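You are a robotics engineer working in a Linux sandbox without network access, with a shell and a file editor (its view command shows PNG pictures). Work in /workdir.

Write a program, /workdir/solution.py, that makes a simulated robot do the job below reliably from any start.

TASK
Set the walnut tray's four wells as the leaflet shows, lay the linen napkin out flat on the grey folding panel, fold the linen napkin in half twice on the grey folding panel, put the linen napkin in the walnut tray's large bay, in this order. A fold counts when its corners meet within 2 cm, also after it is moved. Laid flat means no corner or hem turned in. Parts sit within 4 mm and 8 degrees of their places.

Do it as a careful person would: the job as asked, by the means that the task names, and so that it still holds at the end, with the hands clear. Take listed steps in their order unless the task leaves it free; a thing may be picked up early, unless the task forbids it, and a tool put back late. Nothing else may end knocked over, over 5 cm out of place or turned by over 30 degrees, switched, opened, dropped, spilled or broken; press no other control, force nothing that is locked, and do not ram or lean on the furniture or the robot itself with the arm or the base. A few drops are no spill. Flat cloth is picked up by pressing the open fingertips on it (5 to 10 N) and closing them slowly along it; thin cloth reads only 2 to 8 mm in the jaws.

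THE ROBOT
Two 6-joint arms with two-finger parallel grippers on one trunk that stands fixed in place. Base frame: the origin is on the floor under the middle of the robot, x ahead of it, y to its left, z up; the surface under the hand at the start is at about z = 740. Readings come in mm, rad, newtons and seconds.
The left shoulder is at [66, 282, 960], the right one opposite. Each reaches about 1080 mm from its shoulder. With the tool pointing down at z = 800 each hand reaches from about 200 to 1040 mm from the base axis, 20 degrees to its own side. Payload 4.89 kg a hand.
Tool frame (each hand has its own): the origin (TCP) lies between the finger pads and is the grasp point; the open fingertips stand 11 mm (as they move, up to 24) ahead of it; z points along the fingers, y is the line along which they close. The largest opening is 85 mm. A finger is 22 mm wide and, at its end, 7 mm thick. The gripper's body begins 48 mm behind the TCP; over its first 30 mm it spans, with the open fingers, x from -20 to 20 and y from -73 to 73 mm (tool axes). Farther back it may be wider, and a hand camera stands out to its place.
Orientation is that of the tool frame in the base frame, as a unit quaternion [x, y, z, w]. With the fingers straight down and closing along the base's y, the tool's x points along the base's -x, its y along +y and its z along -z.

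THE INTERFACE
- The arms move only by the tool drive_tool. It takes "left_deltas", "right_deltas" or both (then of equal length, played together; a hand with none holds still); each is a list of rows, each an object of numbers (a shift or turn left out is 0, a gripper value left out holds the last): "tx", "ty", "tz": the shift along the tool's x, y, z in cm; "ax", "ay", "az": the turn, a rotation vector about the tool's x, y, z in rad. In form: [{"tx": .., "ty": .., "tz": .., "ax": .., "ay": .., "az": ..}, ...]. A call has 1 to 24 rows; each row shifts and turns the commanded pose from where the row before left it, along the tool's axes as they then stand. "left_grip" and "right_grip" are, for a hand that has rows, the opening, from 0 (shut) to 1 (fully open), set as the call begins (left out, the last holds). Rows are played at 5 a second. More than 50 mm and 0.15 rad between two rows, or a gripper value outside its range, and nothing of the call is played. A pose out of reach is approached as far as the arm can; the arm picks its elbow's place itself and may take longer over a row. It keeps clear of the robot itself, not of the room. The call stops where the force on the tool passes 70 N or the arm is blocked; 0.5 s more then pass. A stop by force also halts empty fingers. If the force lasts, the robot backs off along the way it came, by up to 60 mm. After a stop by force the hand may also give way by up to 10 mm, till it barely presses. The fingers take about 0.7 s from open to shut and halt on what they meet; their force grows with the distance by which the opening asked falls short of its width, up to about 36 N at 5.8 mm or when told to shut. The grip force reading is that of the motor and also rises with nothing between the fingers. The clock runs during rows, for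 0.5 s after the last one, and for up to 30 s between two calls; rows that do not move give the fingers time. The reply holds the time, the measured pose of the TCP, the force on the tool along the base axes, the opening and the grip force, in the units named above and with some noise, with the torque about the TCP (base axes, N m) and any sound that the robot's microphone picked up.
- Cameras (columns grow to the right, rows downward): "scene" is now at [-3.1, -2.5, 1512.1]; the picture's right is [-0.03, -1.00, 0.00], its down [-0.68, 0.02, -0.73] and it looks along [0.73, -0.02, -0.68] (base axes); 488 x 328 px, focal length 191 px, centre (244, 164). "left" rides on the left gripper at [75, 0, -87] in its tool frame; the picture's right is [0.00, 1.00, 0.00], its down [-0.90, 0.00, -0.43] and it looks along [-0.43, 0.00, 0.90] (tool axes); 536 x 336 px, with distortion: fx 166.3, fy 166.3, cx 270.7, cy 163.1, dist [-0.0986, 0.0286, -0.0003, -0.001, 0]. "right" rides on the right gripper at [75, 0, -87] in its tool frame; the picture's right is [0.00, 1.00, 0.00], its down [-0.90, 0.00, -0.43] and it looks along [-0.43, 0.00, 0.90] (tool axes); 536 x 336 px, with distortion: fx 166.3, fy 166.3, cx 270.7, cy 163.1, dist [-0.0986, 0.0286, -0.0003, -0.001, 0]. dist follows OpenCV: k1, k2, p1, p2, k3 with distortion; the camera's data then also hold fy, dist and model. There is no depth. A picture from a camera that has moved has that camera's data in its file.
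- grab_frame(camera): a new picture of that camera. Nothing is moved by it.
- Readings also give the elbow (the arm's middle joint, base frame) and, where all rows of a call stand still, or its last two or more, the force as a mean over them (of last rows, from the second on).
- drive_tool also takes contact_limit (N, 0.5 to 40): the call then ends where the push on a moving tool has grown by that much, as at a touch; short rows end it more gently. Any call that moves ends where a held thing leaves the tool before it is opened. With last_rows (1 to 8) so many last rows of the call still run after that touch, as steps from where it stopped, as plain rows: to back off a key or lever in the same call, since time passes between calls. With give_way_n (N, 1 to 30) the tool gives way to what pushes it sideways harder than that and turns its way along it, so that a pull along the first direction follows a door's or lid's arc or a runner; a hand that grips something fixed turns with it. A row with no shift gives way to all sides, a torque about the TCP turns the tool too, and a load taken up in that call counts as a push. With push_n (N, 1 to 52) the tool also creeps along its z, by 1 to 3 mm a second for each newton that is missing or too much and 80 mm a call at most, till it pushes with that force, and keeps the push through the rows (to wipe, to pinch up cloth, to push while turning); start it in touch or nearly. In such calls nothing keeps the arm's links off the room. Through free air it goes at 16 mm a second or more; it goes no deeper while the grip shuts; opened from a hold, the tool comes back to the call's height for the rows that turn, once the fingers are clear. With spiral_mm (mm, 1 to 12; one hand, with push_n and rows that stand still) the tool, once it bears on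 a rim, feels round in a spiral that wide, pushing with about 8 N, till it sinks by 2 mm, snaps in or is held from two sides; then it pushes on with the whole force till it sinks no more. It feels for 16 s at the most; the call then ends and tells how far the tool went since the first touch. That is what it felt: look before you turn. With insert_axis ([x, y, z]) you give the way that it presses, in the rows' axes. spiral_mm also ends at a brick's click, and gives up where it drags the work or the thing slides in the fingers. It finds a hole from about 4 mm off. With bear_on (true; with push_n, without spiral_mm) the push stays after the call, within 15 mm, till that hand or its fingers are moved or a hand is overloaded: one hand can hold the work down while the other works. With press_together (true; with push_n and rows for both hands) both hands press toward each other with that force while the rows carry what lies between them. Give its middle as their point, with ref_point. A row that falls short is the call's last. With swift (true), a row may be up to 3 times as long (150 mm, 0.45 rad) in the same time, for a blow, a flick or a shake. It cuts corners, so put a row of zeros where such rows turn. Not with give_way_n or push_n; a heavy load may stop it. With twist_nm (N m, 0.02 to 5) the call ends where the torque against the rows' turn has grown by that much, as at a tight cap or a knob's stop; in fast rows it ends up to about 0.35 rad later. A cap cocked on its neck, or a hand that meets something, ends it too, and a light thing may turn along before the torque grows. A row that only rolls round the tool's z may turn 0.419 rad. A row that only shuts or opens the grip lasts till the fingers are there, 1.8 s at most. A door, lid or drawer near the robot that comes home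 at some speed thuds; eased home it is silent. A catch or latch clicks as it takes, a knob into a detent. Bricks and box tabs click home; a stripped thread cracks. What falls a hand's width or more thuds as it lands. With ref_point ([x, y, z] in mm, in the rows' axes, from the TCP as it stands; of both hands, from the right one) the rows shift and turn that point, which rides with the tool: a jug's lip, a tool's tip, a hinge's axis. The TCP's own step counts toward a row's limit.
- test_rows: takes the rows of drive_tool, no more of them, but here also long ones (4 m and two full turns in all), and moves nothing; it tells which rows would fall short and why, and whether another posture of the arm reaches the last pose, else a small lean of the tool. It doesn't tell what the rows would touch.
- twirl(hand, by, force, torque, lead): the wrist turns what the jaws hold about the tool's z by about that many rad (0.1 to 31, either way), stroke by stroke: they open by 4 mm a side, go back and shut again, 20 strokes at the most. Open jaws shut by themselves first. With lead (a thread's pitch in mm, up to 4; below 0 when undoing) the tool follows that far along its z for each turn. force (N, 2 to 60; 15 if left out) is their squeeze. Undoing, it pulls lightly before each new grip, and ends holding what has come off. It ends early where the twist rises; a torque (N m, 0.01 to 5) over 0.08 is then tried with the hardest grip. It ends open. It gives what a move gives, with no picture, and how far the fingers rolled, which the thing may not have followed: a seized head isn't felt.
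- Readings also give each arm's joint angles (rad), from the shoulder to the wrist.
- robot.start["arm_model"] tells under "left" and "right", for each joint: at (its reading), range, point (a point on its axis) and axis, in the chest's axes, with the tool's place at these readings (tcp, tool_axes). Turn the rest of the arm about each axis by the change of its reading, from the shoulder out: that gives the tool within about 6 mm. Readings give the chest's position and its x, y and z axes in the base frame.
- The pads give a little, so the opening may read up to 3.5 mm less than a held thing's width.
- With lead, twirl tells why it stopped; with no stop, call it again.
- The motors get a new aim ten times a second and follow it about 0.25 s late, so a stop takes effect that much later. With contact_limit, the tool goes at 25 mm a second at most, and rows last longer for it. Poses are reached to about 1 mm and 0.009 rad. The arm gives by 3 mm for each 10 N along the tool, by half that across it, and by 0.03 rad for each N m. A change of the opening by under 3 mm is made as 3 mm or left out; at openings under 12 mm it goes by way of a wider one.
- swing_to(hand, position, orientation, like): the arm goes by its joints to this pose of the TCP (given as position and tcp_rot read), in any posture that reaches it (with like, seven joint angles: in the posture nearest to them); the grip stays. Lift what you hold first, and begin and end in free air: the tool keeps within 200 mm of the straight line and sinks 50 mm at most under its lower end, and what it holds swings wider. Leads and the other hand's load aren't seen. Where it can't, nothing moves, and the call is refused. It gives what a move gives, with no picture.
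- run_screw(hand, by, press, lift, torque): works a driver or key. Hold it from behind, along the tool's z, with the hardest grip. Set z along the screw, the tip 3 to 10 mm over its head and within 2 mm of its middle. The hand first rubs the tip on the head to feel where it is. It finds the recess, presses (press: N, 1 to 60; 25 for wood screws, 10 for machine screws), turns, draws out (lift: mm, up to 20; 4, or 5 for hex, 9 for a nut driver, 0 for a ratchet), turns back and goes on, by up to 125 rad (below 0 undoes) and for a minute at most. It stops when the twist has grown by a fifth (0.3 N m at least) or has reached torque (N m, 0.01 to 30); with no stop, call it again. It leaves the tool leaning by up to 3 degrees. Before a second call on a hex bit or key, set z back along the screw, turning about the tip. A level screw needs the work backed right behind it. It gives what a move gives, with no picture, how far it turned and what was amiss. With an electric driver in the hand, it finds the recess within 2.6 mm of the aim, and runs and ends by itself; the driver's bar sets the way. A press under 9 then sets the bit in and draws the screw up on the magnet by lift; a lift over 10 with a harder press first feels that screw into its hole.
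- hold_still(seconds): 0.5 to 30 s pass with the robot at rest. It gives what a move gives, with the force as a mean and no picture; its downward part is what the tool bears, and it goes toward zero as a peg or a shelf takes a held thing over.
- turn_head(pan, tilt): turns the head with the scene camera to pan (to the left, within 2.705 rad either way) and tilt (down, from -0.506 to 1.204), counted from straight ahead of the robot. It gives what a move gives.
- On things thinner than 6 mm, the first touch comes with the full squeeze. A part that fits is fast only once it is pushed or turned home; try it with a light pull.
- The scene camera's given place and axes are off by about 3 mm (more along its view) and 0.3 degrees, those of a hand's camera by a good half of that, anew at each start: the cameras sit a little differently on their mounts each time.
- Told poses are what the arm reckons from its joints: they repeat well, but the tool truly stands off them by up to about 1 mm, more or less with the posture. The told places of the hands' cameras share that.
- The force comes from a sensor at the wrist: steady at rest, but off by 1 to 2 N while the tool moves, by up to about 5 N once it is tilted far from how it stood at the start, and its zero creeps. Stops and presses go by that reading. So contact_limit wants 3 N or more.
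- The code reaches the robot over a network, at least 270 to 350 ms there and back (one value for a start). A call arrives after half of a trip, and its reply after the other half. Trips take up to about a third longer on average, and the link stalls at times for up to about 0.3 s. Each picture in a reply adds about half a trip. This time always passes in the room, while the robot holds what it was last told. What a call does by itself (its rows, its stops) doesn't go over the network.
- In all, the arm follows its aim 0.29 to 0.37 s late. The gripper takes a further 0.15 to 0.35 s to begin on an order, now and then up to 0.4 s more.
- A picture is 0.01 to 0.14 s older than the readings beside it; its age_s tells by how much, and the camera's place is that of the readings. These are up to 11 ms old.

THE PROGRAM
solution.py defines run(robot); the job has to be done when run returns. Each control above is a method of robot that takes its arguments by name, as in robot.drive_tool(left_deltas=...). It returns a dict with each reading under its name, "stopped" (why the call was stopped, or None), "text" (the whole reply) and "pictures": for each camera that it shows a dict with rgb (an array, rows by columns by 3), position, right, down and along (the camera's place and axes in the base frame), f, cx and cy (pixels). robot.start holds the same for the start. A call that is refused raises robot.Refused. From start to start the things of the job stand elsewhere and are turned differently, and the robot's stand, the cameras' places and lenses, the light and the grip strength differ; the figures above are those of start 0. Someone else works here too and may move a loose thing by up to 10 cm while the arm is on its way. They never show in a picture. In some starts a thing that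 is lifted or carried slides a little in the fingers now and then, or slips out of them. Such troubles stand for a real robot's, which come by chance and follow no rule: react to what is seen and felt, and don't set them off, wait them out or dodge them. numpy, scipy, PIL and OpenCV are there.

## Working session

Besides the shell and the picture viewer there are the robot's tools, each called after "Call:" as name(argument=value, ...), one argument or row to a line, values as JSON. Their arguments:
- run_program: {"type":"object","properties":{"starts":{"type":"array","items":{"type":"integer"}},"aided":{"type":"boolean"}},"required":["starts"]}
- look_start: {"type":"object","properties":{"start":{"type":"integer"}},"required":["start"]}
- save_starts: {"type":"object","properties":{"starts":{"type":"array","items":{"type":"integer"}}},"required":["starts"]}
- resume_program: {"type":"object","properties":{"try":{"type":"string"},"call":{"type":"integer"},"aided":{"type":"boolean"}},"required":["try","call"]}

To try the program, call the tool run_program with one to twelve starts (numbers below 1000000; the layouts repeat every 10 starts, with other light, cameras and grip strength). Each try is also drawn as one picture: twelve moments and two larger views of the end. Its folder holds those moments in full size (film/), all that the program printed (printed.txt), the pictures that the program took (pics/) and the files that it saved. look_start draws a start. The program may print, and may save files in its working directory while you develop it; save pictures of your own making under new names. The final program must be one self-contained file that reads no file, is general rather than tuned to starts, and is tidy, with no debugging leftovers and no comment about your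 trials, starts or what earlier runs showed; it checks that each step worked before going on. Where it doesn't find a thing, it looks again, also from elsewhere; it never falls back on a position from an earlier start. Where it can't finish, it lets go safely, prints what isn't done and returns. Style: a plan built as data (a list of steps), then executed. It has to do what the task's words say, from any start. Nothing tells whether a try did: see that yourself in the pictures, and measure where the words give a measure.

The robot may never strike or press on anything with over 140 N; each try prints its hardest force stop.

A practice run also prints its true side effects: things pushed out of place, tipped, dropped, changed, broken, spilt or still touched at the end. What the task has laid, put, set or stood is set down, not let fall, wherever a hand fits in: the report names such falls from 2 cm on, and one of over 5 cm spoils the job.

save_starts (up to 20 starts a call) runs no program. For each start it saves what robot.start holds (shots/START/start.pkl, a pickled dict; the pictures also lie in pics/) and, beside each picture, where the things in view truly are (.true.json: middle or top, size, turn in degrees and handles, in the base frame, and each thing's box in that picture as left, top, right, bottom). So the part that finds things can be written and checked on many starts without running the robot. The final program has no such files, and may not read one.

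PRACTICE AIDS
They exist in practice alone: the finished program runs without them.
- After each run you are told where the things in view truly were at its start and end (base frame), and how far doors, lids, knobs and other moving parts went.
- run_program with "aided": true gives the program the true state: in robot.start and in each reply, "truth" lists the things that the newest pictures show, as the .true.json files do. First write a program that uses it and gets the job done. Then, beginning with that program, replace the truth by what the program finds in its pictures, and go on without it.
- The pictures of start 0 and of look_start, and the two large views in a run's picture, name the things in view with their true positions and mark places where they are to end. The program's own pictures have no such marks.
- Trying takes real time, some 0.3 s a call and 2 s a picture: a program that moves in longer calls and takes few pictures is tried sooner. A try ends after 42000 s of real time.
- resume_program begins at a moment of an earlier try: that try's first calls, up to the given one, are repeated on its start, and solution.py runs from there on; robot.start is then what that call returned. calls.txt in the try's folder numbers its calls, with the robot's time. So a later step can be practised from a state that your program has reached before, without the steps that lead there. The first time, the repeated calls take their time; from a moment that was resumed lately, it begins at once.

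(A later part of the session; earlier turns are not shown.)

Call:
run_program(
  starts=[90,100,110,84,94,104],
  aided=true,
)

```text
start 90: the program ran to its end; ended at 80 s after 37 calls; force stops 0; side effects: none; picture: runs/023_start90/film.png
truly, at the start (base frame, mm): walnut tray middle [814.0, -429.0, 748.0], turned 92.0 degrees; espresso tumbler middle [742.0, 311.0, 773.0], turned -92.0 degrees; mousse glass middle [641.0, 291.0, 771.0], turned -137.0 degrees; fluted cake middle [738.0, 148.0, 765.0], turned -48.0 degrees; pistachio macaron middle [805.0, 165.0, 756.0], turned -179.0 degrees; raspberry macaron middle [764.0, 431.0, 751.0], turned -95.0 degrees; linen napkin middle [1008.0, 349.0, 749.0], its own corners [[986.0, 214.0, 741.0], [872.0, 244.0, 742.0], [1000.0, 499.0, 777.0], [1082.0, 463.0, 741.0]], 45% lying open; grey folding panel top [830.0, -100.0, 740.0], turned 0.0 degrees; walnut tray's large bay top [776.0, -431.0, 747.0], turned 92.0 degrees; slate platter middle [730.0, 215.0, 742.0], turned -90.0 degrees
truly, at the end (base frame, mm): walnut tray middle [814.0, -429.0, 748.0], turned 92.0 degrees; espresso tumbler middle [742.0, 310.0, 773.0], turned -92.0 degrees; mousse glass middle [641.0, 291.0, 771.0], turned -137.0 degrees; fluted cake middle [738.0, 147.0, 765.0], turned -48.0 degrees; pistachio macaron middle [805.0, 165.0, 756.0], turned -179.0 degrees; raspberry macaron middle [764.0, 431.0, 751.0], turned -95.0 degrees; linen napkin middle [1009.0, 360.0, 746.0], its own corners [[989.0, 228.0, 741.0], [886.0, 244.0, 742.0], [1025.0, 494.0, 760.0], [1069.0, 480.0, 741.0]], 45% lying open; grey folding panel top [830.0, -100.0, 740.0], turned 0.0 degrees; walnut tray's large bay top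 [776.0, -431.0, 747.0], turned 92.0 degrees; slate platter middle [730.0, 214.0, 742.0], turned -90.0 degrees
Traceback (most recent call last):
  File "solution.py", line 1131, in run
    try: _run(robot)
         ~~~~^^^^^^^
  File "solution.py", line 1115, in run
    take(rig,2,1); lay(rig,y); topview(rig,'a3',(785,y))
    ~~~~^^^^^^^^^
  File "solution.py", line 1048, in take
    raise Trouble('no pinch')
<run_path>.Trouble: no pinch

start 100: the program ran to its end; ended at 62 s after 37 calls; force stops 0; side effects: none; picture: runs/023_start100/film.png
truly, at the start (base frame, mm): walnut tray middle [814.0, -429.0, 748.0], turned 92.0 degrees; espresso tumbler middle [742.0, 311.0, 773.0], turned -92.0 degrees; mousse glass middle [641.0, 291.0, 771.0], turned -137.0 degrees; fluted cake middle [738.0, 148.0, 765.0], turned -48.0 degrees; pistachio macaron middle [805.0, 165.0, 756.0], turned -179.0 degrees; raspberry macaron middle [764.0, 431.0, 751.0], turned -95.0 degrees; linen napkin middle [1008.0, 349.0, 749.0], its own corners [[986.0, 214.0, 741.0], [872.0, 244.0, 742.0], [1000.0, 499.0, 777.0], [1082.0, 463.0, 741.0]], 45% lying open; grey folding panel top [830.0, -100.0, 740.0], turned 0.0 degrees; walnut tray's large bay top [776.0, -431.0, 747.0], turned 92.0 degrees; slate platter middle [730.0, 215.0, 742.0], turned -90.0 degrees
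truly, at the end (base frame, mm): walnut tray middle [814.0, -429.0, 748.0], turned 92.0 degrees; espresso tumbler middle [742.0, 311.0, 773.0], turned -92.0 degrees; mousse glass middle [641.0, 291.0, 771.0], turned -137.0 degrees; fluted cake middle [738.0, 148.0, 765.0], turned -48.0 degrees; pistachio macaron middle [805.0, 165.0, 756.0], turned -179.0 degrees; raspberry macaron middle [764.0, 431.0, 751.0], turned -95.0 degrees; linen napkin middle [977.0, 149.0, 745.0], its own corners [[975.0, 25.0, 741.0], [862.0, 17.0, 742.0], [964.0, 298.0, 758.0], [1038.0, 288.0, 741.0]], 51% lying open; grey folding panel top [830.0, -100.0, 740.0], turned 0.0 degrees; walnut tray's large bay top [776.0, -431.0, 747.0], turned 92.0 degrees; slate platter middle [730.0, 215.0, 742.0], turned -90.0 degrees; leaflet middle [1143.0, -233.0, 873.0], turned -97.0 degrees
Traceback (most recent call last):
  File "solution.py", line 1131, in run
    try: _run(robot)
         ~~~~^^^^^^^
  File "solution.py", line 1115, in run
    take(rig,2,1); lay(rig,y); topview(rig,'a3',(785,y))
    ~~~~^^^^^^^^^
  File "solution.py", line 1048, in take
    raise Trouble('no pinch')
<run_path>.Trouble: no pinch

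start 110: the program ran to its end; ended at 193 s after 105 calls; force stops 0; side effects: none; picture: runs/023_start110/film.png
truly, at the start (base frame, mm): walnut tray middle [814.0, -429.0, 748.0], turned 92.0 degrees; espresso tumbler middle [742.0, 311.0, 773.0], turned -92.0 degrees; mousse glass middle [641.0, 291.0, 771.0], turned -137.0 degrees; fluted cake middle [738.0, 148.0, 765.0], turned -48.0 degrees; pistachio macaron middle [805.0, 165.0, 756.0], turned -179.0 degrees; raspberry macaron middle [764.0, 431.0, 751.0], turned -95.0 degrees; linen napkin middle [1008.0, 349.0, 749.0], its own corners [[986.0, 214.0, 741.0], [872.0, 244.0, 742.0], [1000.0, 499.0, 777.0], [1082.0, 463.0, 741.0]], 45% lying open; grey folding panel top [830.0, -100.0, 740.0], turned 0.0 degrees; walnut tray's large bay top [776.0, -431.0, 747.0], turned 92.0 degrees; slate platter middle [730.0, 215.0, 742.0], turned -90.0 degrees
truly, at the end (base frame, mm): walnut tray middle [814.0, -429.0, 748.0], turned 92.0 degrees; espresso tumbler middle [742.0, 311.0, 773.0], turned -92.0 degrees; mousse glass middle [641.0, 291.0, 771.0], turned -137.0 degrees; fluted cake middle [738.0, 148.0, 765.0], turned -48.0 degrees; pistachio macaron middle [805.0, 165.0, 756.0], turned -179.0 degrees; raspberry macaron middle [764.0, 431.0, 751.0], turned -95.0 degrees; linen napkin middle [774.0, -431.0, 759.0], its own corners [[777.0, -272.0, 751.0], [745.0, -373.0, 749.0], [702.0, -403.0, 770.0], [823.0, -446.0, 754.0]], 23% lying open; grey folding panel top [830.0, -100.0, 740.0], turned 0.0 degrees; walnut tray's large bay top [776.0, -431.0, 747.0], turned 92.0 degrees; slate platter middle [730.0, 215.0, 742.0], turned -90.0 degrees; leaflet middle [1143.0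, -233.0, 873.0], turned -97.0 degrees

start 84: the program ran to its end; ended at 188 s after 106 calls; force stops 0; side effects: none; picture: runs/023_start84/film.png
truly, at the start (base frame, mm): walnut tray middle [831.0, -428.0, 748.0], turned 103.0 degrees; espresso tumbler middle [789.0, 310.0, 773.0], turned 23.0 degrees; mousse glass middle [645.0, 137.0, 771.0], turned 39.0 degrees; fluted cake middle [797.0, 220.0, 765.0], turned 148.0 degrees; pistachio macaron middle [643.0, 223.0, 756.0], turned 111.0 degrees; raspberry macaron middle [724.0, 409.0, 751.0], turned 125.0 degrees; linen napkin middle [983.0, 324.0, 749.0], its own corners [[999.0, 182.0, 741.0], [868.0, 201.0, 742.0], [905.0, 474.0, 741.0], [1053.0, 450.0, 741.0]], 48% lying open; grey folding panel top [830.0, -100.0, 740.0], turned 0.0 degrees; walnut tray's large bay top [794.0, -437.0, 747.0], turned 103.0 degrees; slate platter middle [716.0, 220.0, 742.0], turned -95.0 degrees
truly, at the end (base frame, mm): walnut tray middle [831.0, -428.0, 748.0], turned 103.0 degrees; espresso tumbler middle [789.0, 310.0, 773.0], turned 23.0 degrees; mousse glass middle [645.0, 137.0, 771.0], turned 39.0 degrees; fluted cake middle [797.0, 220.0, 765.0], turned 148.0 degrees; pistachio macaron middle [643.0, 223.0, 756.0], turned 111.0 degrees; raspberry macaron middle [724.0, 409.0, 751.0], turned 125.0 degrees; linen napkin middle [794.0, -400.0, 754.0], its own corners [[754.0, -269.0, 742.0], [707.0, -337.0, 769.0], [715.0, -414.0, 756.0], [736.0, -342.0, 771.0]], 34% lying open; grey folding panel top [830.0, -100.0, 740.0], turned 0.0 degrees; walnut tray's large bay top [794.0, -437.0, 747.0], turned 103.0 degrees; slate platter middle [716.0, 220.0, 742.0], turned -95.0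 degrees; leaflet middle [1145.0, -243.0, 873.0], turned -85.0 degrees

start 94: the program ran to its end; ended at 189 s after 106 calls; force stops 0; side effects: none; picture: runs/023_start94/film.png
truly, at the start (base frame, mm): walnut tray middle [831.0, -428.0, 748.0], turned 103.0 degrees; espresso tumbler middle [789.0, 310.0, 773.0], turned 23.0 degrees; mousse glass middle [645.0, 137.0, 771.0], turned 39.0 degrees; fluted cake middle [797.0, 220.0, 765.0], turned 148.0 degrees; pistachio macaron middle [643.0, 223.0, 756.0], turned 111.0 degrees; raspberry macaron middle [724.0, 409.0, 751.0], turned 125.0 degrees; linen napkin middle [983.0, 324.0, 749.0], its own corners [[999.0, 182.0, 741.0], [868.0, 201.0, 742.0], [905.0, 474.0, 741.0], [1053.0, 450.0, 741.0]], 48% lying open; grey folding panel top [830.0, -100.0, 740.0], turned 0.0 degrees; walnut tray's large bay top [794.0, -437.0, 747.0], turned 103.0 degrees; slate platter middle [716.0, 220.0, 742.0], turned -95.0 degrees
truly, at the end (base frame, mm): walnut tray middle [831.0, -428.0, 748.0], turned 103.0 degrees; espresso tumbler middle [789.0, 310.0, 773.0], turned 23.0 degrees; mousse glass middle [645.0, 137.0, 771.0], turned 39.0 degrees; fluted cake middle [797.0, 220.0, 765.0], turned 148.0 degrees; pistachio macaron middle [643.0, 223.0, 756.0], turned 111.0 degrees; raspberry macaron middle [724.0, 409.0, 751.0], turned 125.0 degrees; linen napkin middle [806.0, -433.0, 758.0], its own corners [[744.0, -323.0, 758.0], [716.0, -362.0, 760.0], [733.0, -419.0, 752.0], [774.0, -450.0, 756.0]], 29% lying open; grey folding panel top [830.0, -100.0, 740.0], turned 0.0 degrees; walnut tray's large bay top [794.0, -437.0, 747.0], turned 103.0 degrees; slate platter middle [716.0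, 220.0, 742.0], turned -95.0 degrees; leaflet middle [1145.0, -243.0, 873.0], turned -85.0 degrees

start 104: the program ran to its end; ended at 70 s after 36 calls; force stops 0; side effects: none; picture: runs/023_start104/film.png
truly, at the start (base frame, mm): walnut tray middle [831.0, -428.0, 748.0], turned 103.0 degrees; espresso tumbler middle [789.0, 310.0, 773.0], turned 23.0 degrees; mousse glass middle [645.0, 137.0, 771.0], turned 39.0 degrees; fluted cake middle [797.0, 220.0, 765.0], turned 148.0 degrees; pistachio macaron middle [643.0, 223.0, 756.0], turned 111.0 degrees; raspberry macaron middle [724.0, 409.0, 751.0], turned 125.0 degrees; linen napkin middle [983.0, 324.0, 749.0], its own corners [[999.0, 182.0, 741.0], [868.0, 201.0, 742.0], [905.0, 474.0, 741.0], [1053.0, 450.0, 741.0]], 48% lying open; grey folding panel top [830.0, -100.0, 740.0], turned 0.0 degrees; walnut tray's large bay top [794.0, -437.0, 747.0], turned 103.0 degrees; slate platter middle [716.0, 220.0, 742.0], turned -95.0 degrees
truly, at the end (base frame, mm): walnut tray middle [831.0, -428.0, 748.0], turned 103.0 degrees; espresso tumbler middle [789.0, 310.0, 773.0], turned 23.0 degrees; mousse glass middle [645.0, 137.0, 771.0], turned 39.0 degrees; fluted cake middle [797.0, 220.0, 765.0], turned 148.0 degrees; pistachio macaron middle [643.0, 223.0, 756.0], turned 111.0 degrees; raspberry macaron middle [724.0, 409.0, 751.0], turned 125.0 degrees; linen napkin middle [977.0, 327.0, 747.0], its own corners [[997.0, 182.0, 741.0], [870.0, 196.0, 742.0], [921.0, 484.0, 744.0], [1053.0, 451.0, 742.0]], 49% lying open; grey folding panel top [830.0, -100.0, 740.0], turned 0.0 degrees; slate platter middle [716.0, 220.0, 742.0], turned -95.0 degrees
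Traceback (most recent call last):
  File "solution.py", line 1131, in run
    try: _run(robot)
         ~~~~^^^^^^^
  File "solution.py", line 1115, in run
    take(rig,2,1); lay(rig,y); topview(rig,'a3',(785,y))
    ~~~~^^^^^^^^^
  File "solution.py", line 1048, in take
    raise Trouble('no pinch')
<run_path>.Trouble: no pinch
```

```bash
cd /workdir && cat src/b_see.py && cat dev/aid.py dev/build.sh dev/mont.py dev/ld.py
```

```text
# ---------------------------------------------------------------- seeing

class Colours:
    """Sampled colours as brightness and as log ratios of red and of blue to green."""

    def __init__(self, rgb):
        red, green, blue = np.moveaxis(np.maximum(np.nan_to_num(rgb), 0.0) + 4.0, -1, 0)
        self.seen = np.isfinite(rgb[..., 0])
        self.light = (red + green + blue) / 3.0
        self.red, self.blue = np.log(red / green), np.log(blue / green)
        self.warmth = self.red - self.blue
        self.neutral = self.seen & (abs(self.red) < 0.17) & (abs(self.blue) < 0.2)
        self.table = (self.red < -0.15) & (self.blue > 0.15)
        self.wood = (self.red > 0.12) & (self.blue < 0.03) & (self.blue > -0.45)
        self.orange = (self.red > 0.12) & (self.blue < -0.3)
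        self.green = (self.red < -0.07) & (self.blue < -0.28)
        self.pink = (self.red > 0.28) & (self.blue > 0.08)


def sample(view, points):
    """The picture's colours at points of the room, NaN outside the picture."""
    pixels = view.pixels(points).astype(np.float32)
    grid = pixels.reshape(-1, pixels.shape[-2], 2)
    rgb = cv2.remap(view.rgb, grid[..., 0], grid[..., 1], cv2.INTER_LINEAR,
                    borderMode=cv2.BORDER_CONSTANT, borderValue=(np.nan,) * 3)
    return rgb.reshape(*pixels.shape[:-1], 3)


class Chart(Colours):
    """A picture redrawn as seen from straight above, true to scale at the height z."""

    def __init__(self, view, low, high, z, cell):
        self.low, self.cell = np.array(low, float), cell
        self.xy = np.stack(np.meshgrid(np.arange(low[0], high[0], cell), np.arange(low[1], high[1], cell),
                                       indexing="ij"), -1)
        super().__init__(sample(view, point(self.xy, z)))

    def ring_mean(self, values, inner, outer):
        """The mean of values over a ring round every cell."""
        half = int(outer / self.cell) + 1
        radius = np.hypot(*np.mgrid[-half:half + 1, -half:half + 1]) * self.cell
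        ring = ((radius >= inner) & (radius <= outer)).astype(np.float32)
        return cv2.filter2D(values.astype(np.float32), -1, ring / ring.sum(), borderType=cv2.BORDER_CONSTANT)

    def all_round(self, values, radius, count=16):
        """The values at that distance from every cell, one layer for each direction."""
        return np.array([ndimage.shift(values, step / self.cell, order=1, mode="nearest")
                         for step in circle((0.0, 0.0), radius, count)])

    def largest(self, mask, speck):
        """The largest patch of a mask with its holes filled, ignoring whatever is narrower than speck."""
        size = max(int(speck / self.cell), 1)
        labels, count = ndimage.label(ndimage.binary_opening(mask, np.ones((size, size))))
        if not count:
            return np.zeros_like(mask)
        return ndimage.binary_fill_holes(labels == 1 + np.argmax(np.bincount(labels.ravel())[1:]))

    def area(self, mask):
        return mask.sum() * self.cell ** 2


WORKTOP = (520.0, -860.0), (1060.0, 600.0)


def circle(centre, radii, count=48):
    angles = np.linspace(0.0, 2 * math.pi, count, endpoint=False)
    return np.asarray(centre)[:2] + np.multiply.outer(radii, np.stack([np.cos(angles), np.sin(angles)], -1))


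def best_near(cost, start, steps):
    """The minimum of cost near start, for first steps of the given sizes."""
    start = np.asarray(start, float)
    simplex = np.vstack([start, start + np.diag(steps)])
    return optimize.minimize(cost, start, method="Nelder-Mead",
                             options={"initial_simplex": simplex, "xatol": 0.03, "fatol": 1e-4}).x


def tumbler_likeness(chart):
    inside, rim, outside = (chart.all_round(chart.light, radius) + 1.0 for radius in (18.0, 26.0, 33.0))
    hollow, edged = (np.clip(8.0 * (1.0 - darker / rim), -0.5, 1.0).mean(axis=0) for darker in (inside, outside))
    plain = np.clip(5.0 * chart.ring_mean(chart.neutral, 0, 27) - 3.5, 0.0, 1.0)
    return np.maximum(hollow, 0.0) ** 2 * np.clip(edged / 0.7, 0.0, 1.0) * plain


def mousse_likeness(chart):
    berry = np.minimum(chart.ring_mean(chart.red > 0.35, 0, 11) / 0.2, 1.0)
    cream = chart.neutral & (chart.light > 0.75 * ndimage.maximum_filter(chart.light, int(50 / chart.cell)))
    rim = np.clip(chart.ring_mean(cream, 13, 19) - 0.4 * chart.ring_mean(cream, 24, 30), 0.0, 1.0)
    return 1.2 * berry * rim ** 2


def cake_likeness(chart):
    top = chart.ring_mean(chart.light, 3, 11) + 1.0
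    crust = np.clip(4.0 * (top - chart.ring_mean(chart.light, 15, 19)) / top, 0.0, 1.0)
    crust *= np.clip(chart.ring_mean(chart.red > 0.15, 11, 17) / 0.85, 0.0, 1.0) ** 3
    return crust * (chart.ring_mean(chart.orange, 0, 11) - 2.0 * chart.ring_mean(chart.orange, 24, 32))


def macaron_likeness(colour):
    def likeness(chart):
        shell = getattr(chart, colour)
        return chart.ring_mean(shell, 0, 21) - 0.5 * chart.ring_mean(shell, 24, 30)
    return likeness


# grips: ever narrower openings, tried till it is held with the force hold; tips: the fingertips' height over its foot;
# face and rings: the height and the radii of what shows its middle from above
Dessert = namedtuple("Dessert", "name width height grips hold tips face rings likeness")
CAKE_GRIPS = tuple(np.arange(39.2, 36.5, -0.4))
MACARON_GRIPS = tuple(np.arange(43.8, 42.1, -0.2))
TUMBLER = Dessert("espresso tumbler", 56.0, 56.0, (50.0,), 10.0, 24.0, 56.0, (20.0, 30.0), tumbler_likeness)
MOUSSE = Dessert("mousse glass", 46.0, 52.0, (40.0,), 10.0, 18.0, 41.0, (15.0, 24.0), mousse_likeness)
CAKE = Dessert("fluted cake", 40.0, 41.0, CAKE_GRIPS, 1.1, 10.0, 38.0, (4.0, 19.0), cake_likeness)
PISTACHIO = Dessert("pistachio macaron", 44.0, 23.0, MACARON_GRIPS, 1.3, 7.0, 18.0, (18.0, 24.0),
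                    macaron_likeness("green"))
RASPBERRY = PISTACHIO._replace(name="raspberry macaron", likeness=macaron_likeness("pink"))
DESSERTS = TUMBLER, MOUSSE, CAKE, PISTACHIO, RASPBERRY


def spot(view, dessert, foot=TABLE + 2.5, near=None, within=150.0):
    """Where a dessert stands upright in the picture, or None."""
    box = WORKTOP if near is None else (near[:2] - within - 40.0, near[:2] + within + 40.0)
    chart = Chart(view, *box, foot + dessert.face, 2.0 if near is None else 1.5)
    likeness = dessert.likeness(chart) * (chart.ring_mean(chart.seen, 0, 24) > 0.9)
    if near is not None:
        away = np.linalg.norm(chart.xy - near[:2], axis=-1)
        likeness = np.where((likeness > 0.5) & (away < within), likeness + 0.002 * (within - away), 0.0)
    best = np.unravel_index(np.argmax(likeness), likeness.shape)
    return chart.xy[best] if likeness[best] > 0.5 else None


def middle(view, dessert, guess, foot):
    """The point near guess round which the dessert, seen from above, looks alike on all sides."""
    radii = np.arange(*dessert.rings, 0.7)

    def unevenness(xy):
        rgb = np.nan_to_num(sample(view, point(circle(xy, radii), foot + dessert.face)))
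        return np.abs(rgb - np.median(rgb, axis=1, keepdims=True)).mean()
    start = min((guess + np.array(step) for step in itertools.product((-2.0, 0.0, 2.0), repeat=2)), key=unevenness)
    return best_near(unevenness, start, (1.0, 1.0))


def slate_share(view, xy, dessert, panel):
    """How much of the ground round a dessert, seen from above, is the slate."""
    above = view.origin[2] - TABLE
    ring = circle(xy, dessert.width / 2 * above / (above - dessert.height) + 5.0)
    ground = Colours(sample(view, point(ring, TABLE + 2.5)))
    return np.mean(~ground.table & (ring[:, 1] > panel[1][1] + 4.0) & (ring[:, 0] > panel[0][0] - 30.0))


class Tray(namedtuple("Tray", "x y turn")):
    """The tray's place. In its own axes the wells run along +u, left to right, and the bay lies toward +v."""

    HALF = np.array([128.0, 154.0])
    BAY_FROM, BAY_MIDDLE = -80.0, (0.0, 38.0)
    FLOOR, BOARD, RIM = TABLE + 7.0, TABLE + 11.0, TABLE + 17.0
    WELLS = np.array([[-93.5, -117.5], [-29.0, -117.5], [32.5, -117.5], [93.5, -117.5]])
    WELL_RADII = 21.7, 22.7, 22.9, 24.2

    def place(self, uv):
        u = toward(self.turn)
        return np.array(self[:2]) + np.asarray(uv, float) @ np.array([u, across(u)])

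    def local(self, xy):
        u = toward(self.turn)
        return (np.asarray(xy, float)[..., :2] - self[:2]) @ np.array([u, across(u)]).T

    def corners(self):
        return self.place(self.HALF * np.array([[-1, -1], [1, -1], [1, 1], [-1, 1]]))

    def outline_fit(self, view, width=1.5):
        """How well the tray's outline parts wood from ground in the picture."""
        share = np.linspace(-0.95, 0.95, 50)
        normals = np.repeat([[1.0, 0.0], [-1.0, 0.0], [0.0, 1.0], [0.0, -1.0]], len(share), axis=0)
        edge = (normals + np.tile(share, 4)[:, None] * abs(normals[:, ::-1])) * self.HALF
        wall_shows = np.sum((self.local(view.origin) - edge) * normals, -1) > 0.0
        z = np.where(wall_shows, TABLE, np.where(edge[:, 1] > self.BAY_FROM, self.RIM, self.BOARD))
        inner, outer = (Colours(sample(view, point(self.place(edge + side * normals), z))) for side in (-width, width))
        step = np.clip(inner.warmth, -0.1, 0.4) - np.clip(outer.warmth, -0.1, 0.4)
        usable = inner.seen & outer.seen & ~(inner.neutral & outer.neutral & (inner.light + outer.light < 150.0))
        return np.sum(step * usable) / max(usable.sum(), 60)

    def wells_fit(self, view, wells=range(4), width=0.8):
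        """How well the rims of these wells show in the picture."""
        total = 0.0
        for well in wells:
            radii = self.WELL_RADII[well] + np.array([-width, width])
            rim = Colours(sample(view, point(circle(self.place(self.WELLS[well]), radii), self.BOARD)))
            step = np.clip(np.log(rim.light[1] / rim.light[0]), -0.08, 0.15)
            total += np.mean(step * rim.seen.all(axis=0) * (rim.warmth.min(axis=0) > 0.15))
        return total / 4.0

    def fitted(self, view, wells=()):
        """This place adjusted to the picture, by the outline and the given empty wells."""
        tray = self
        for width in (8.0, 3.0):
            tray = Tray(*best_near(lambda p: -Tray(*p).outline_fit(view, width), tray, (width, width, width / 3)))
        return Tray(*best_near(lambda p: -Tray(*p).outline_fit(view) - 2.0 * Tray(*p).wells_fit(view, wells),
                               tray, (1.0, 1.0, 0.4)))


def find_tray(view, like=None):
    """The tray's place in a picture that shows it whole, or None. With like, the turn nearest to that one."""
    chart = Chart(view, *WORKTOP, Tray.BOARD, 3.0)
    wood = chart.largest(chart.wood, 18.0)
    if not 0.6 < chart.area(wood) / (4 * Tray.HALF.prod()) < 1.3:
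        return None
    centre, _, turn = cv2.minAreaRect(chart.xy[wood].astype(np.float32))
    trays = [Tray(*centre, wrapped(turn + quarter)) for quarter in (0, 90, 180, 270)]
    if like is not None:
        return min(trays, key=lambda tray: abs(wrapped(tray.turn - like.turn))).fitted(view)
    return max((tray.fitted(view) for tray in trays),
               key=lambda tray: tray.outline_fit(view, 3.0) + 4.0 * tray.wells_fit(view, width=2.0))


PANEL_SIZE = 420.0


def find_panel(views):
    """The near right and far left corners of the grey panel, or None."""
    votes = 0.0
    for view in views:
        chart = Chart(view, WORKTOP[0], (1160.0, WORKTOP[1][1]), TABLE, 2.0)
        grey = chart.largest(chart.neutral & (chart.light > 1.15 * np.median(chart.light[chart.table]))
                             & (chart.xy[..., 0] > chart.xy[chart.largest(chart.table, 10.0)][:, 0].min() + 20.0), 40.0)
        votes = votes + grey - chart.table.astype(np.float32)
    size = int(PANEL_SIZE / chart.cell)
    score = cv2.matchTemplate(votes.astype(np.float32), np.ones((size, size), np.float32), cv2.TM_CCORR)
    best = np.unravel_index(np.argmax(score), score.shape)
    return (chart.xy[best], chart.xy[best] + PANEL_SIZE) if score[best] > 0.4 * size * size else None


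def mount_error(shots, tray):
    """How far the hand's camera sits off its told place (tool axes), from (picture, pose) shots of the empty tray."""
    def misfit(p):
        views = [View(picture, pose.axes @ p[3:]) for picture, pose in shots]
        return -sum(Tray(*p[:3]).outline_fit(view) + 2.0 * Tray(*p[:3]).wells_fit(view) for view in views)
    singles = [tray.fitted(View(picture), range(4)) for picture, _ in shots]
    wells = np.concatenate([single.place(Tray.WELLS.mean(axis=0)) for single in singles])
    terms = np.vstack([np.hstack([np.eye(2), -pose.axes[:2, :2]]) for _, pose in shots])
    solved = np.linalg.lstsq(terms, wells, rcond=None)[0]
    turned = Tray(0.0, 0.0, singles[0].turn)
    found = [*(solved[:2] - turned.place(Tray.WELLS.mean(axis=0))), turned.turn, *solved[2:], 0.0]
    for _ in range(2):
        found = best_near(misfit, found, (0.7, 0.7, 0.3, 0.7, 0.7, 1.0))
    return found[3:]


# ---------------------------------------------------------------- dev helpers
import pickle,sys,traceback
SHOTS=[]; TRUTH={}; LOG=[]
def _take(T):
    T=T.get('things') if isinstance(T,dict) else T
    for t in T or []: TRUTH[t['name']]=t
def _picture(self,camera):
    r=self.robot.grab_frame(camera=camera); _take(r.get('truth'))
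    f=sys._getframe(1); names=[]
    while f and len(names)<4: names.append(f.f_code.co_name); f=f.f_back
    tag=[n for n in names if n not in('view','look_down','<genexpr>','<listcomp>','<dictcomp>','w')][0]
    SHOTS.append(dict(tag=tag,t=self.readings['clock'],cam=camera,pic=r['pictures'][camera],truth=dict(TRUTH),pose=tuple(self.pose(camera)) if camera!='scene' else None,err=self.mount_error.get(camera)))
    log(f'   pic#{len(SHOTS)-1}',camera,tag)
    return r['pictures'][camera]
Rig.picture=_picture
def fmt(x):
    if isinstance(x,Dessert): return x.name[:4]
    if isinstance(x,(float,np.floating)): return f'{x:.1f}'
    if isinstance(x,(tuple,list,np.ndarray)): return '('+' '.join(fmt(y) for y in x)+')' if len(x)<9 else '..'
    if isinstance(x,dict): return '{'+' '.join(f'{k}:{fmt(v)}' for k,v in x.items())+'}'
    return str(x) if isinstance(x,(str,int,bool,np.bool_,np.integer,type(None))) else ''
RIG=[]
def log(*a): LOG.append((f"{RIG[0].readings['clock']:.0f} " if RIG else '')+' '.join(fmt(x) for x in a))
_init=Rig.__init__
def _i(self,robot): _init(self,robot); RIG[:]=[self]; _take(robot.start.get('truth'))
Rig.__init__=_i
_play=Rig._play
def _p(self,rows,grip,how):
    s=_play(self,rows,grip,how)
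    if s and not('contact_limit' in how and 'left the tool' not in s and 'block' not in s): log('   STOP',s[:90])
    return s
Rig._play=_p
def traced(*names):
    G=globals()
    for n in names:
        def mk(f,n):
            def w(*a,**k):
                r=f(*a,**k); rd=RIG[0].readings
                log(n,*[x for x in a if isinstance(x,(str,Dessert))],'->',r,*([(rd['left_opening'],rd['left_gripper_force'],rd['right_opening'],rd['right_gripper_force'])] if n in('pick_up','pinch') else []))
                return r
            return w
        if n in G: G[n]=mk(G[n],n)
def dump():
    pickle.dump(SHOTS,open('shots.pkl','wb')); open('log.txt','w').write('\n'.join(LOG)+'\n')
def layout():
    return {92:0,-48:1,147:2,-165:3,103:4,164:5,-95:6,-41:7,109:8,113:9}[int(round(TRUTH['walnut tray']['yaw']))]
def top(v,x0,x1,y0,y1,z=740,res=1.):
    X,Y=np.meshgrid(np.arange(x1,x0,-res),np.arange(y1,y0,-res),indexing='ij')
    uv=v.pixels(np.stack([X,Y,X*0+z],-1)).astype(np.float32)
    return cv2.remap(v.rgb,uv[...,0],uv[...,1],cv2.INTER_CUBIC).clip(0,255).astype(np.uint8)
#!/bin/bash
# dev build: sources + logging wrappers (+ optional experiment file that redefines things)
cd /workdir; { cat src/a_core.py src/b_see.py src/c_serve.py; [ -f src/d_napkin.py ] && cat src/d_napkin.py; cat src/e_main.py dev/aid.py "$@" dev/wrap.py; } > solution.py; python3 -c "import solution"
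import sys,cv2,numpy as np,os
def mont(files,out='tmp/a.png',cols=3,sc=1.2,crop=None,rot=False):
    ims=[]
    for f in files:
        im=cv2.imread(f) if isinstance(f,str) else f
        if crop: im=im[crop[1]:crop[3],crop[0]:crop[2]]
        if rot: im=im[::-1,::-1]
        im=cv2.resize(im,None,fx=sc,fy=sc,interpolation=cv2.INTER_CUBIC if sc>=1 else cv2.INTER_AREA)
        if isinstance(f,str): cv2.putText(im,os.path.basename(f)[:-4],(5,18),0,.6,(0,255,0),2)
        ims.append(im)
    H=max(i.shape[0] for i in ims);W=max(i.shape[1] for i in ims)
    ims=[cv2.copyMakeBorder(i,0,H-i.shape[0],0,W-i.shape[1],0) for i in ims]
    while len(ims)%cols: ims.append(ims[0]*0)
    cv2.imwrite(out,np.vstack([np.hstack(ims[i:i+cols]) for i in range(0,len(ims),cols)]))
if __name__=='__main__':
    import argparse
    a=argparse.ArgumentParser();a.add_argument('files',nargs='+');a.add_argument('-o',default='tmp/a.png');a.add_argument('-c',type=int,default=3);a.add_argument('-s',type=float,default=1.2);a.add_argument('--crop',type=int,nargs=4);a.add_argument('--rot',action='store_true')
    a=a.parse_args();mont(a.files,a.o,a.c,a.s,a.crop,a.rot)
import sys,pickle,glob,runpy,numpy as np,cv2
sys.path.insert(0,'/workdir/dev')
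from mont import mont
def load(*files):
    G={}; exec(''.join(open('/workdir/'+f).read() for f in files),G); return G
def shots(pat):
    for d in sorted(glob.glob(f'/workdir/runs/{pat}/shots.pkl')):
        for s in pickle.load(open(d,'rb')): s['run']=d.split('/')[-2]; yield s
def lab(im,t):
    im=np.ascontiguousarray(im); cv2.putText(im,t,(3,12),0,.4,(0,255,0),1); return im
```

```bash
cd /workdir && for s in 90 100 104 110 84 94; do echo == $s; grep -v 'pic#' runs/023_start$s/log.txt | cut -c1-200; done
```

```text
== 90
0 start [[986,214,741],[872,244,742],[1000,499,777],[1082,463,741]] 0.45 779.0 d [118, 285, 90, 267, 285, 303]
10 press 6.9
16 dragged (1.1 -0.5 -6.8) (-0.8 0.3 0.4)
24 fetched [[986,214,741],[880,233,742],[1000,500,777],[1082,463,741]] 0.45 779.0 d [108, 293, 90, 267, 286, 306]
38 pinch (0.0 0.0) dz (82.7 58.5)
57 pinch (1.6 0.0) dz (0.6 8.2)
75 pinch (4.4 0.0) dz (1.1 11.7)
== 100
0 start [[986,214,741],[872,244,742],[1000,499,777],[1082,463,741]] 0.45 779.0 d [118, 285, 90, 267, 285, 303]
11 press 3.4
16 dragged (-2.7 0.5 -2.1) (1.2 0.3 0.5)
23 fetched [[975,25,741],[862,17,742],[964,298,758],[1038,288,741]] 0.51 766.0 d [113, 299, 75, 270, 273, 323]
35 pinch (0.0 0.0) dz (120.7 146.1)
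47 pinch (0.0 0.0) dz (141.8 155.3)
58 pinch (0.0 0.0) dz (159.5 162.4)
== 104
0 start [[999,182,741],[868,201,742],[905,474,741],[1053,450,741]] 0.48 782.0 d [132, 275, 150, 273, 307, 310]
10 press 10.1
15 dragged (-1.2 0.2 -2.1) (-0.7 1.5 1.2)
23 fetched [[999,182,741],[868,201,742],[905,474,741],[1053,450,741]] 0.48 782.0 d [132, 275, 150, 273, 307, 310]
36 pinch (2.0 0.0) dz (-0.3 7.6)
53 pinch (2.0 0.0) dz (0.0 7.7)
66 pinch (2.0 0.0) dz (0.0 7.6)
== 110
0 start [[986,214,741],[872,244,742],[1000,499,777],[1082,463,741]] 0.45 779.0 d [118, 285, 90, 267, 285, 303]
11 press 4.2
16 dragged (0.6 16.0 16.4) (1.5 1.6 -1.1)
23 fetched [[983,179,741],[869,101,742],[877,411,741],[1066,435,741]] 0.63 763.0 d [138, 310, 191, 269, 255, 388]
37 pinch (2.0 2.0) dz (0.0 0.2)
46 hang [[945,-218,766],[950,-206,1056],[953,96,1052],[950,82,767]] 0.10 1065.0 d [13, 302, 14, 300, 314, 288]
65 a3 [[887,-221,741],[640,-213,743],[639,97,741],[889,84,741]] 0.88 752.0 d [247, 310, 250, 305, 403, 388]
77 pinch (7.6 2.4) dz (-0.1 0.5)
88 hang [[968,-224,783],[930,-216,1057],[636,-214,1048],[665,-223,762]] 0.11 1066.0 d [39, 294, 30, 303, 332, 265]
93 half [[971,-189,741],[931,-44,889],[636,-44,880],[666,-215,745]] 0.56 898.0 d [150, 295, 174, 306, 365, 315]
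100 down [[975,-216,741],[962,-175,754],[669,-199,748],[667,-211,745]] 0.46 767.0 d [43, 294, 12, 308, 306, 297]
109 b4 [[975,-216,741],[964,-190,752],[670,-205,749],[668,-209,745]] 0.49 766.0 d [28, 294, 4, 307, 305, 297]
109 ((965.0 -213.0) (668.0 -207.0) (663.5 -66.0) (972.5 -72.0))
123 pinch (8.0 8.4) dz (0.1 0.5)
133 hang [[683,-73,741],[658,-169,754],[661,-182,1065],[658,-19,913]] 0.10 1065.0 d [99, 13, 163, 60, 111, 150]
138 half [[684,-74,741],[667,-181,753],[832,-182,898],[765,-25,766]] 0.31 898.0 d [108, 165, 171, 95, 183, 184]
145 down [[678,-75,741],[686,-193,753],[686,-125,766],[737,-7,746]] 0.25 793.0 d [118, 68, 129, 90, 51, 193]
155 c4 [[679,-75,741],[686,-194,753],[682,-130,761],[736,-8,748]] 0.27 792.0 d [119, 64, 133, 88, 55, 193]
155 ((806.5 -127.5) (686.5 -193.5) (616.0 -43.5) (779.5 4.5))
168 pinch (3.2) dz (1.5)
173 hang [[711,-90,741],[759,-108,759],[686,-148,832],[689,-32,877]] 0.11 939.0 d [51, 83, 116, 62, 63, 103]
192 d4 [[777,-272,751],[745,-373,749],[702,-403,770],[823,-446,754]] 0.23 785.0 d [106, 52, 128, 180, 151, 107]
== 84
0 start [[999,182,741],[868,201,742],[905,474,741],[1053,450,741]] 0.48 782.0 d [132, 275, 150, 273, 307, 310]
10 press 4.1
14 dragged (0.0 18.3 17.9) (1.1 1.3 0.8)
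22 fetched [[994,170,741],[870,134,741],[887,442,741],[1088,432,741]] 0.59 763.0 d [129, 308, 201, 278, 292, 369]
35 pinch (2.1 1.6) dz (-0.2 0.2)
45 hang [[960,-220,767],[950,-206,1053],[951,95,1053],[953,82,769]] 0.10 1064.0 d [17, 301, 13, 302, 315, 288]
63 a3 [[886,-223,741],[641,-214,744],[636,95,741],[889,82,742]] 0.87 753.0 d [245, 309, 253, 305, 405, 386]
74 pinch (2.1 2.3) dz (-0.5 0.3)
84 hang [[945,-216,777],[932,-215,1055],[640,-217,1041],[641,-225,791]] 0.11 1064.0 d [13, 292, 8, 304, 305, 291]
90 half [[949,-184,741],[932,-46,888],[640,-45,874],[642,-184,745]] 0.50 897.0 d [139, 292, 139, 307, 339, 321]
96 down [[950,-201,741],[942,-171,753],[652,-169,743],[646,-186,744]] 0.45 772.0 d [31, 290, 18, 304, 300, 296]
105 b4 [[951,-201,741],[942,-188,747],[648,-168,741],[644,-174,742]] 0.47 770.0 d [16, 295, 7, 308, 305, 298]
105 ((944.0 -198.0) (645.5 -174.0) (647.0 -43.5) (959.0 -63.0))
118 pinch (2.8 2.8) dz (-0.2 1.1)
126 hang [[695,-179,753],[693,-187,757],[685,-181,1067],[682,-179,1044]] 0.05 1069.0 d [8, 10, 4, 13, 10, 14]
128    STOP stopped in row 2 (left hand): the arm was blocked (hand on the other arm); the commanded p
128 half [[695,-179,753],[692,-187,757],[685,-181,1067],[682,-179,1044]] 0.05 1069.0 d [9, 9, 4, 13, 10, 13]
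138 down [[664,-179,742],[675,-194,753],[707,-186,768],[706,-185,745]] 0.27 773.0 d [19, 33, 1, 42, 44, 32]
147 c4 [[656,-182,743],[678,-199,753],[710,-203,765],[698,-183,752]] 0.28 769.0 d [28, 32, 23, 42, 58, 26]
147 ((838.0 -187.5) (680.5 -199.5) (653.5 -55.5) (808.0 -37.5))
164 pinch (2.1) dz (0.4)
169 hang [[685,-178,742],[709,-192,751],[723,-199,807],[716,-178,747]] 0.11 920.0 d [28, 16, 22, 31, 43, 16]
187 d4 [[754,-269,742],[707,-337,769],[715,-414,756],[736,-342,771]] 0.34 787.0 d [83, 77, 75, 75, 150, 29]
== 94
0 start [[999,182,741],[868,201,742],[905,474,741],[1053,450,741]] 0.48 782.0 d [132, 275, 150, 273, 307, 310]
10 press 3.9
15 dragged (0.6 -0.3 -4.4) (-0.6 0.3 -0.2)
23 fetched [[995,74,741],[877,-40,742],[824,267,741],[990,339,741]] 0.67 768.0 d [164, 312, 181, 265, 258, 395]
36 pinch (2.0 2.0) dz (-1.0 -0.8)
44 hang [[944,-228,775],[948,-204,1053],[949,94,1053],[950,75,769]] 0.12 1064.0 d [24, 298, 19, 303, 322, 279]
62 a3 [[873,-233,741],[633,-211,743],[639,97,741],[890,74,742]] 0.87 754.0 d [241, 308, 252, 307, 405, 384]
74 pinch (2.0 2.0) dz (-0.9 0.1)
85 hang [[938,-224,768],[933,-216,1050],[638,-216,1042],[634,-223,789]] 0.12 1060.0 d [9, 295, 8, 304, 300, 299]
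90 half [[942,-205,741],[931,-44,884],[640,-46,873],[635,-186,745]] 0.54 894.0 d [161, 291, 140, 308, 341, 328]
96 down [[940,-228,741],[937,-191,747],[644,-173,742],[637,-191,744]] 0.47 763.0 d [37, 294, 19, 305, 301, 300]
105 b4 [[940,-228,741],[942,-203,742],[641,-173,742],[636,-184,742]] 0.48 760.0 d [25, 302, 12, 307, 304, 307]
105 ((935.0 -223.5) (639.5 -181.5) (648.5 -51.0) (953.0 -81.0))
118 pinch (3.7 6.8) dz (-1.0 1.2)
127 hang [[645,-46,745],[664,-132,759],[665,-172,1045],[619,-91,974]] 0.12 1062.0 d [88, 40, 93, 52, 128, 61]
129    STOP stopped in row 2 (left hand): the arm was blocked (hand on the other arm); the commanded p
129 half [[646,-47,745],[664,-132,759],[665,-172,1045],[619,-91,974]] 0.12 1062.0 d [87, 40, 93, 52, 126, 61]
139 down [[640,-39,763],[647,-77,757],[669,-88,744],[708,-41,755]] 0.19 783.0 d [39, 25, 61, 68, 57, 71]
148 c4 [[634,-33,765],[632,-70,757],[659,-85,747],[706,-39,756]] 0.21 781.0 d [37, 31, 66, 72, 58, 80]
148 ((784.0 -82.5) (652.0 -91.5) (625.0 9.0) (752.5 64.5))
166 pinch (3.1) dz (1.5)
170 hang [[638,-46,756],[684,-89,742],[682,-86,824],[665,-49,865]] 0.09 937.0 d [63, 4, 41, 27, 59, 44]
188 d4 [[744,-323,758],[716,-362,760],[733,-419,752],[774,-450,756]] 0.29 782.0 d [48, 59, 51, 130, 97, 105]
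```

```bash
cd /workdir && python3 dev/mont.py $(for s in 110 84 94; do for t in a3 b4 c4 d4; do echo runs/023_start$s/v_${t}_top.png; done; done) -c 4 -s 1
```

```text
(no output)
```

View /workdir/tmp/a.png

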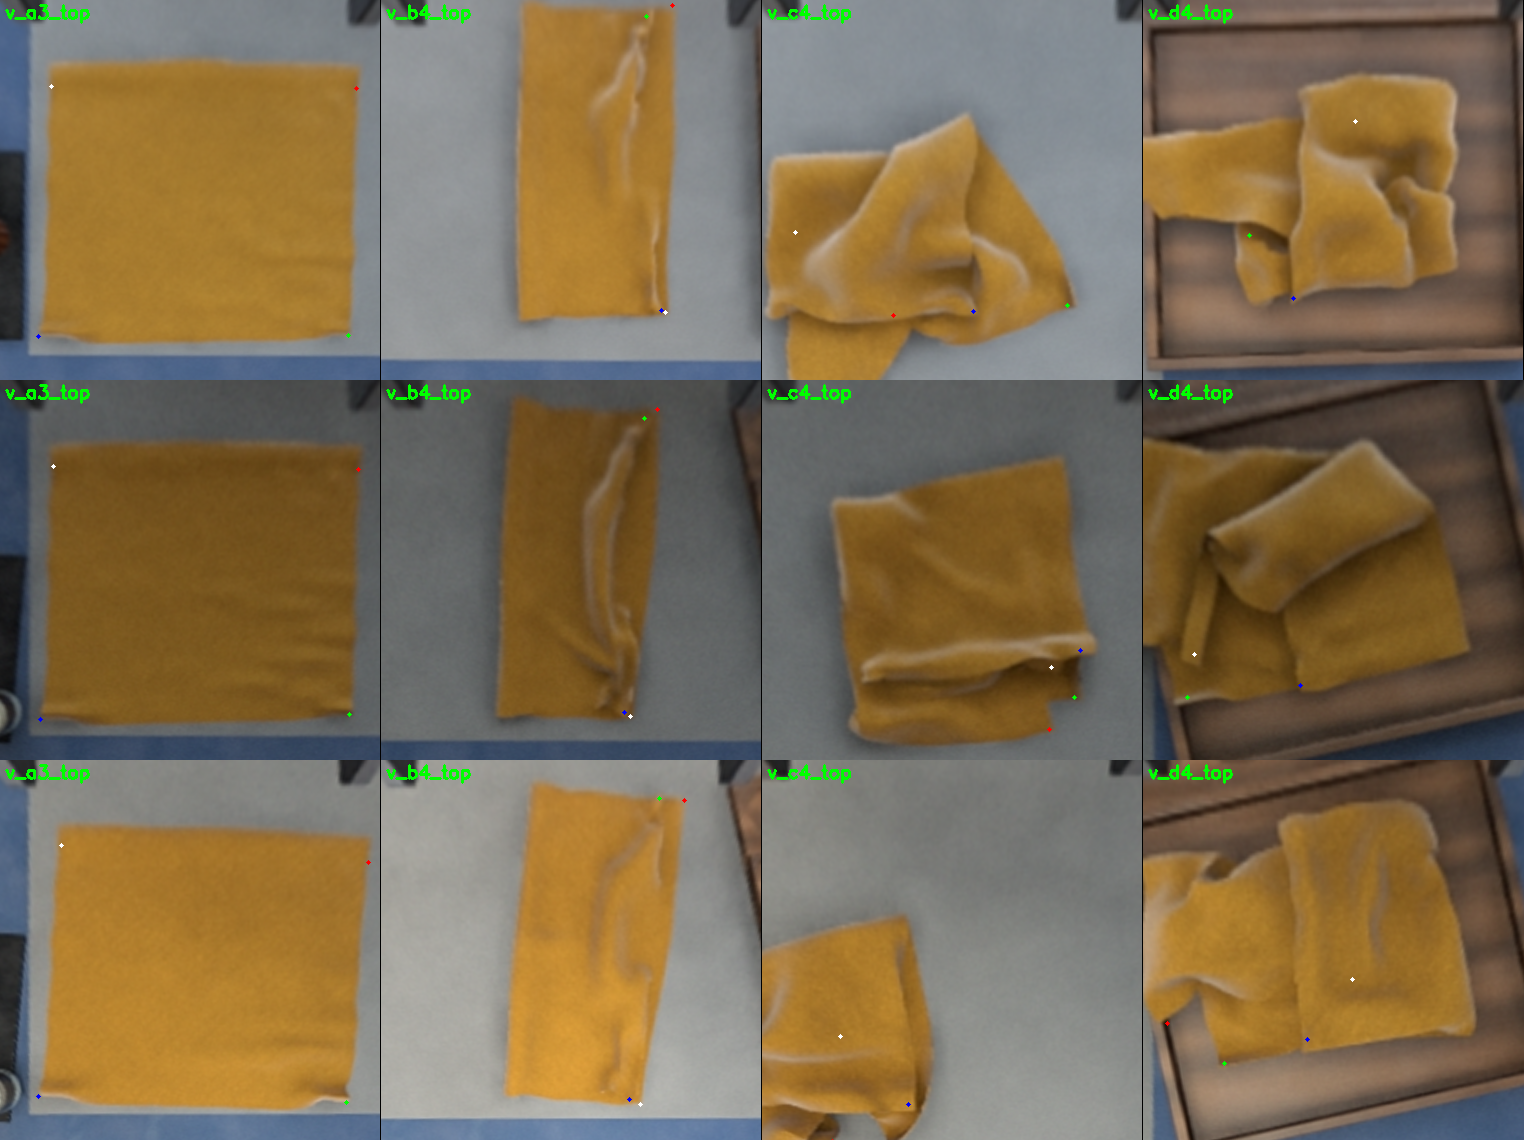

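```bash
cd /workdir && nproc
```

```text
2
```

```bash
cd /workdir && d=runs/023_start84; python3 dev/mont.py $d/v_a1_scene.png $d/v_a2_left.png $d/v_b1_scene.png $d/v_b2_left.png $d/v_b2_right.png $d/v_b3_right.png $d/v_c0_left.png $d/v_c1_scene.png $d/v_c2_left.png -c 3 -s 1
```

```text
(no output)
```

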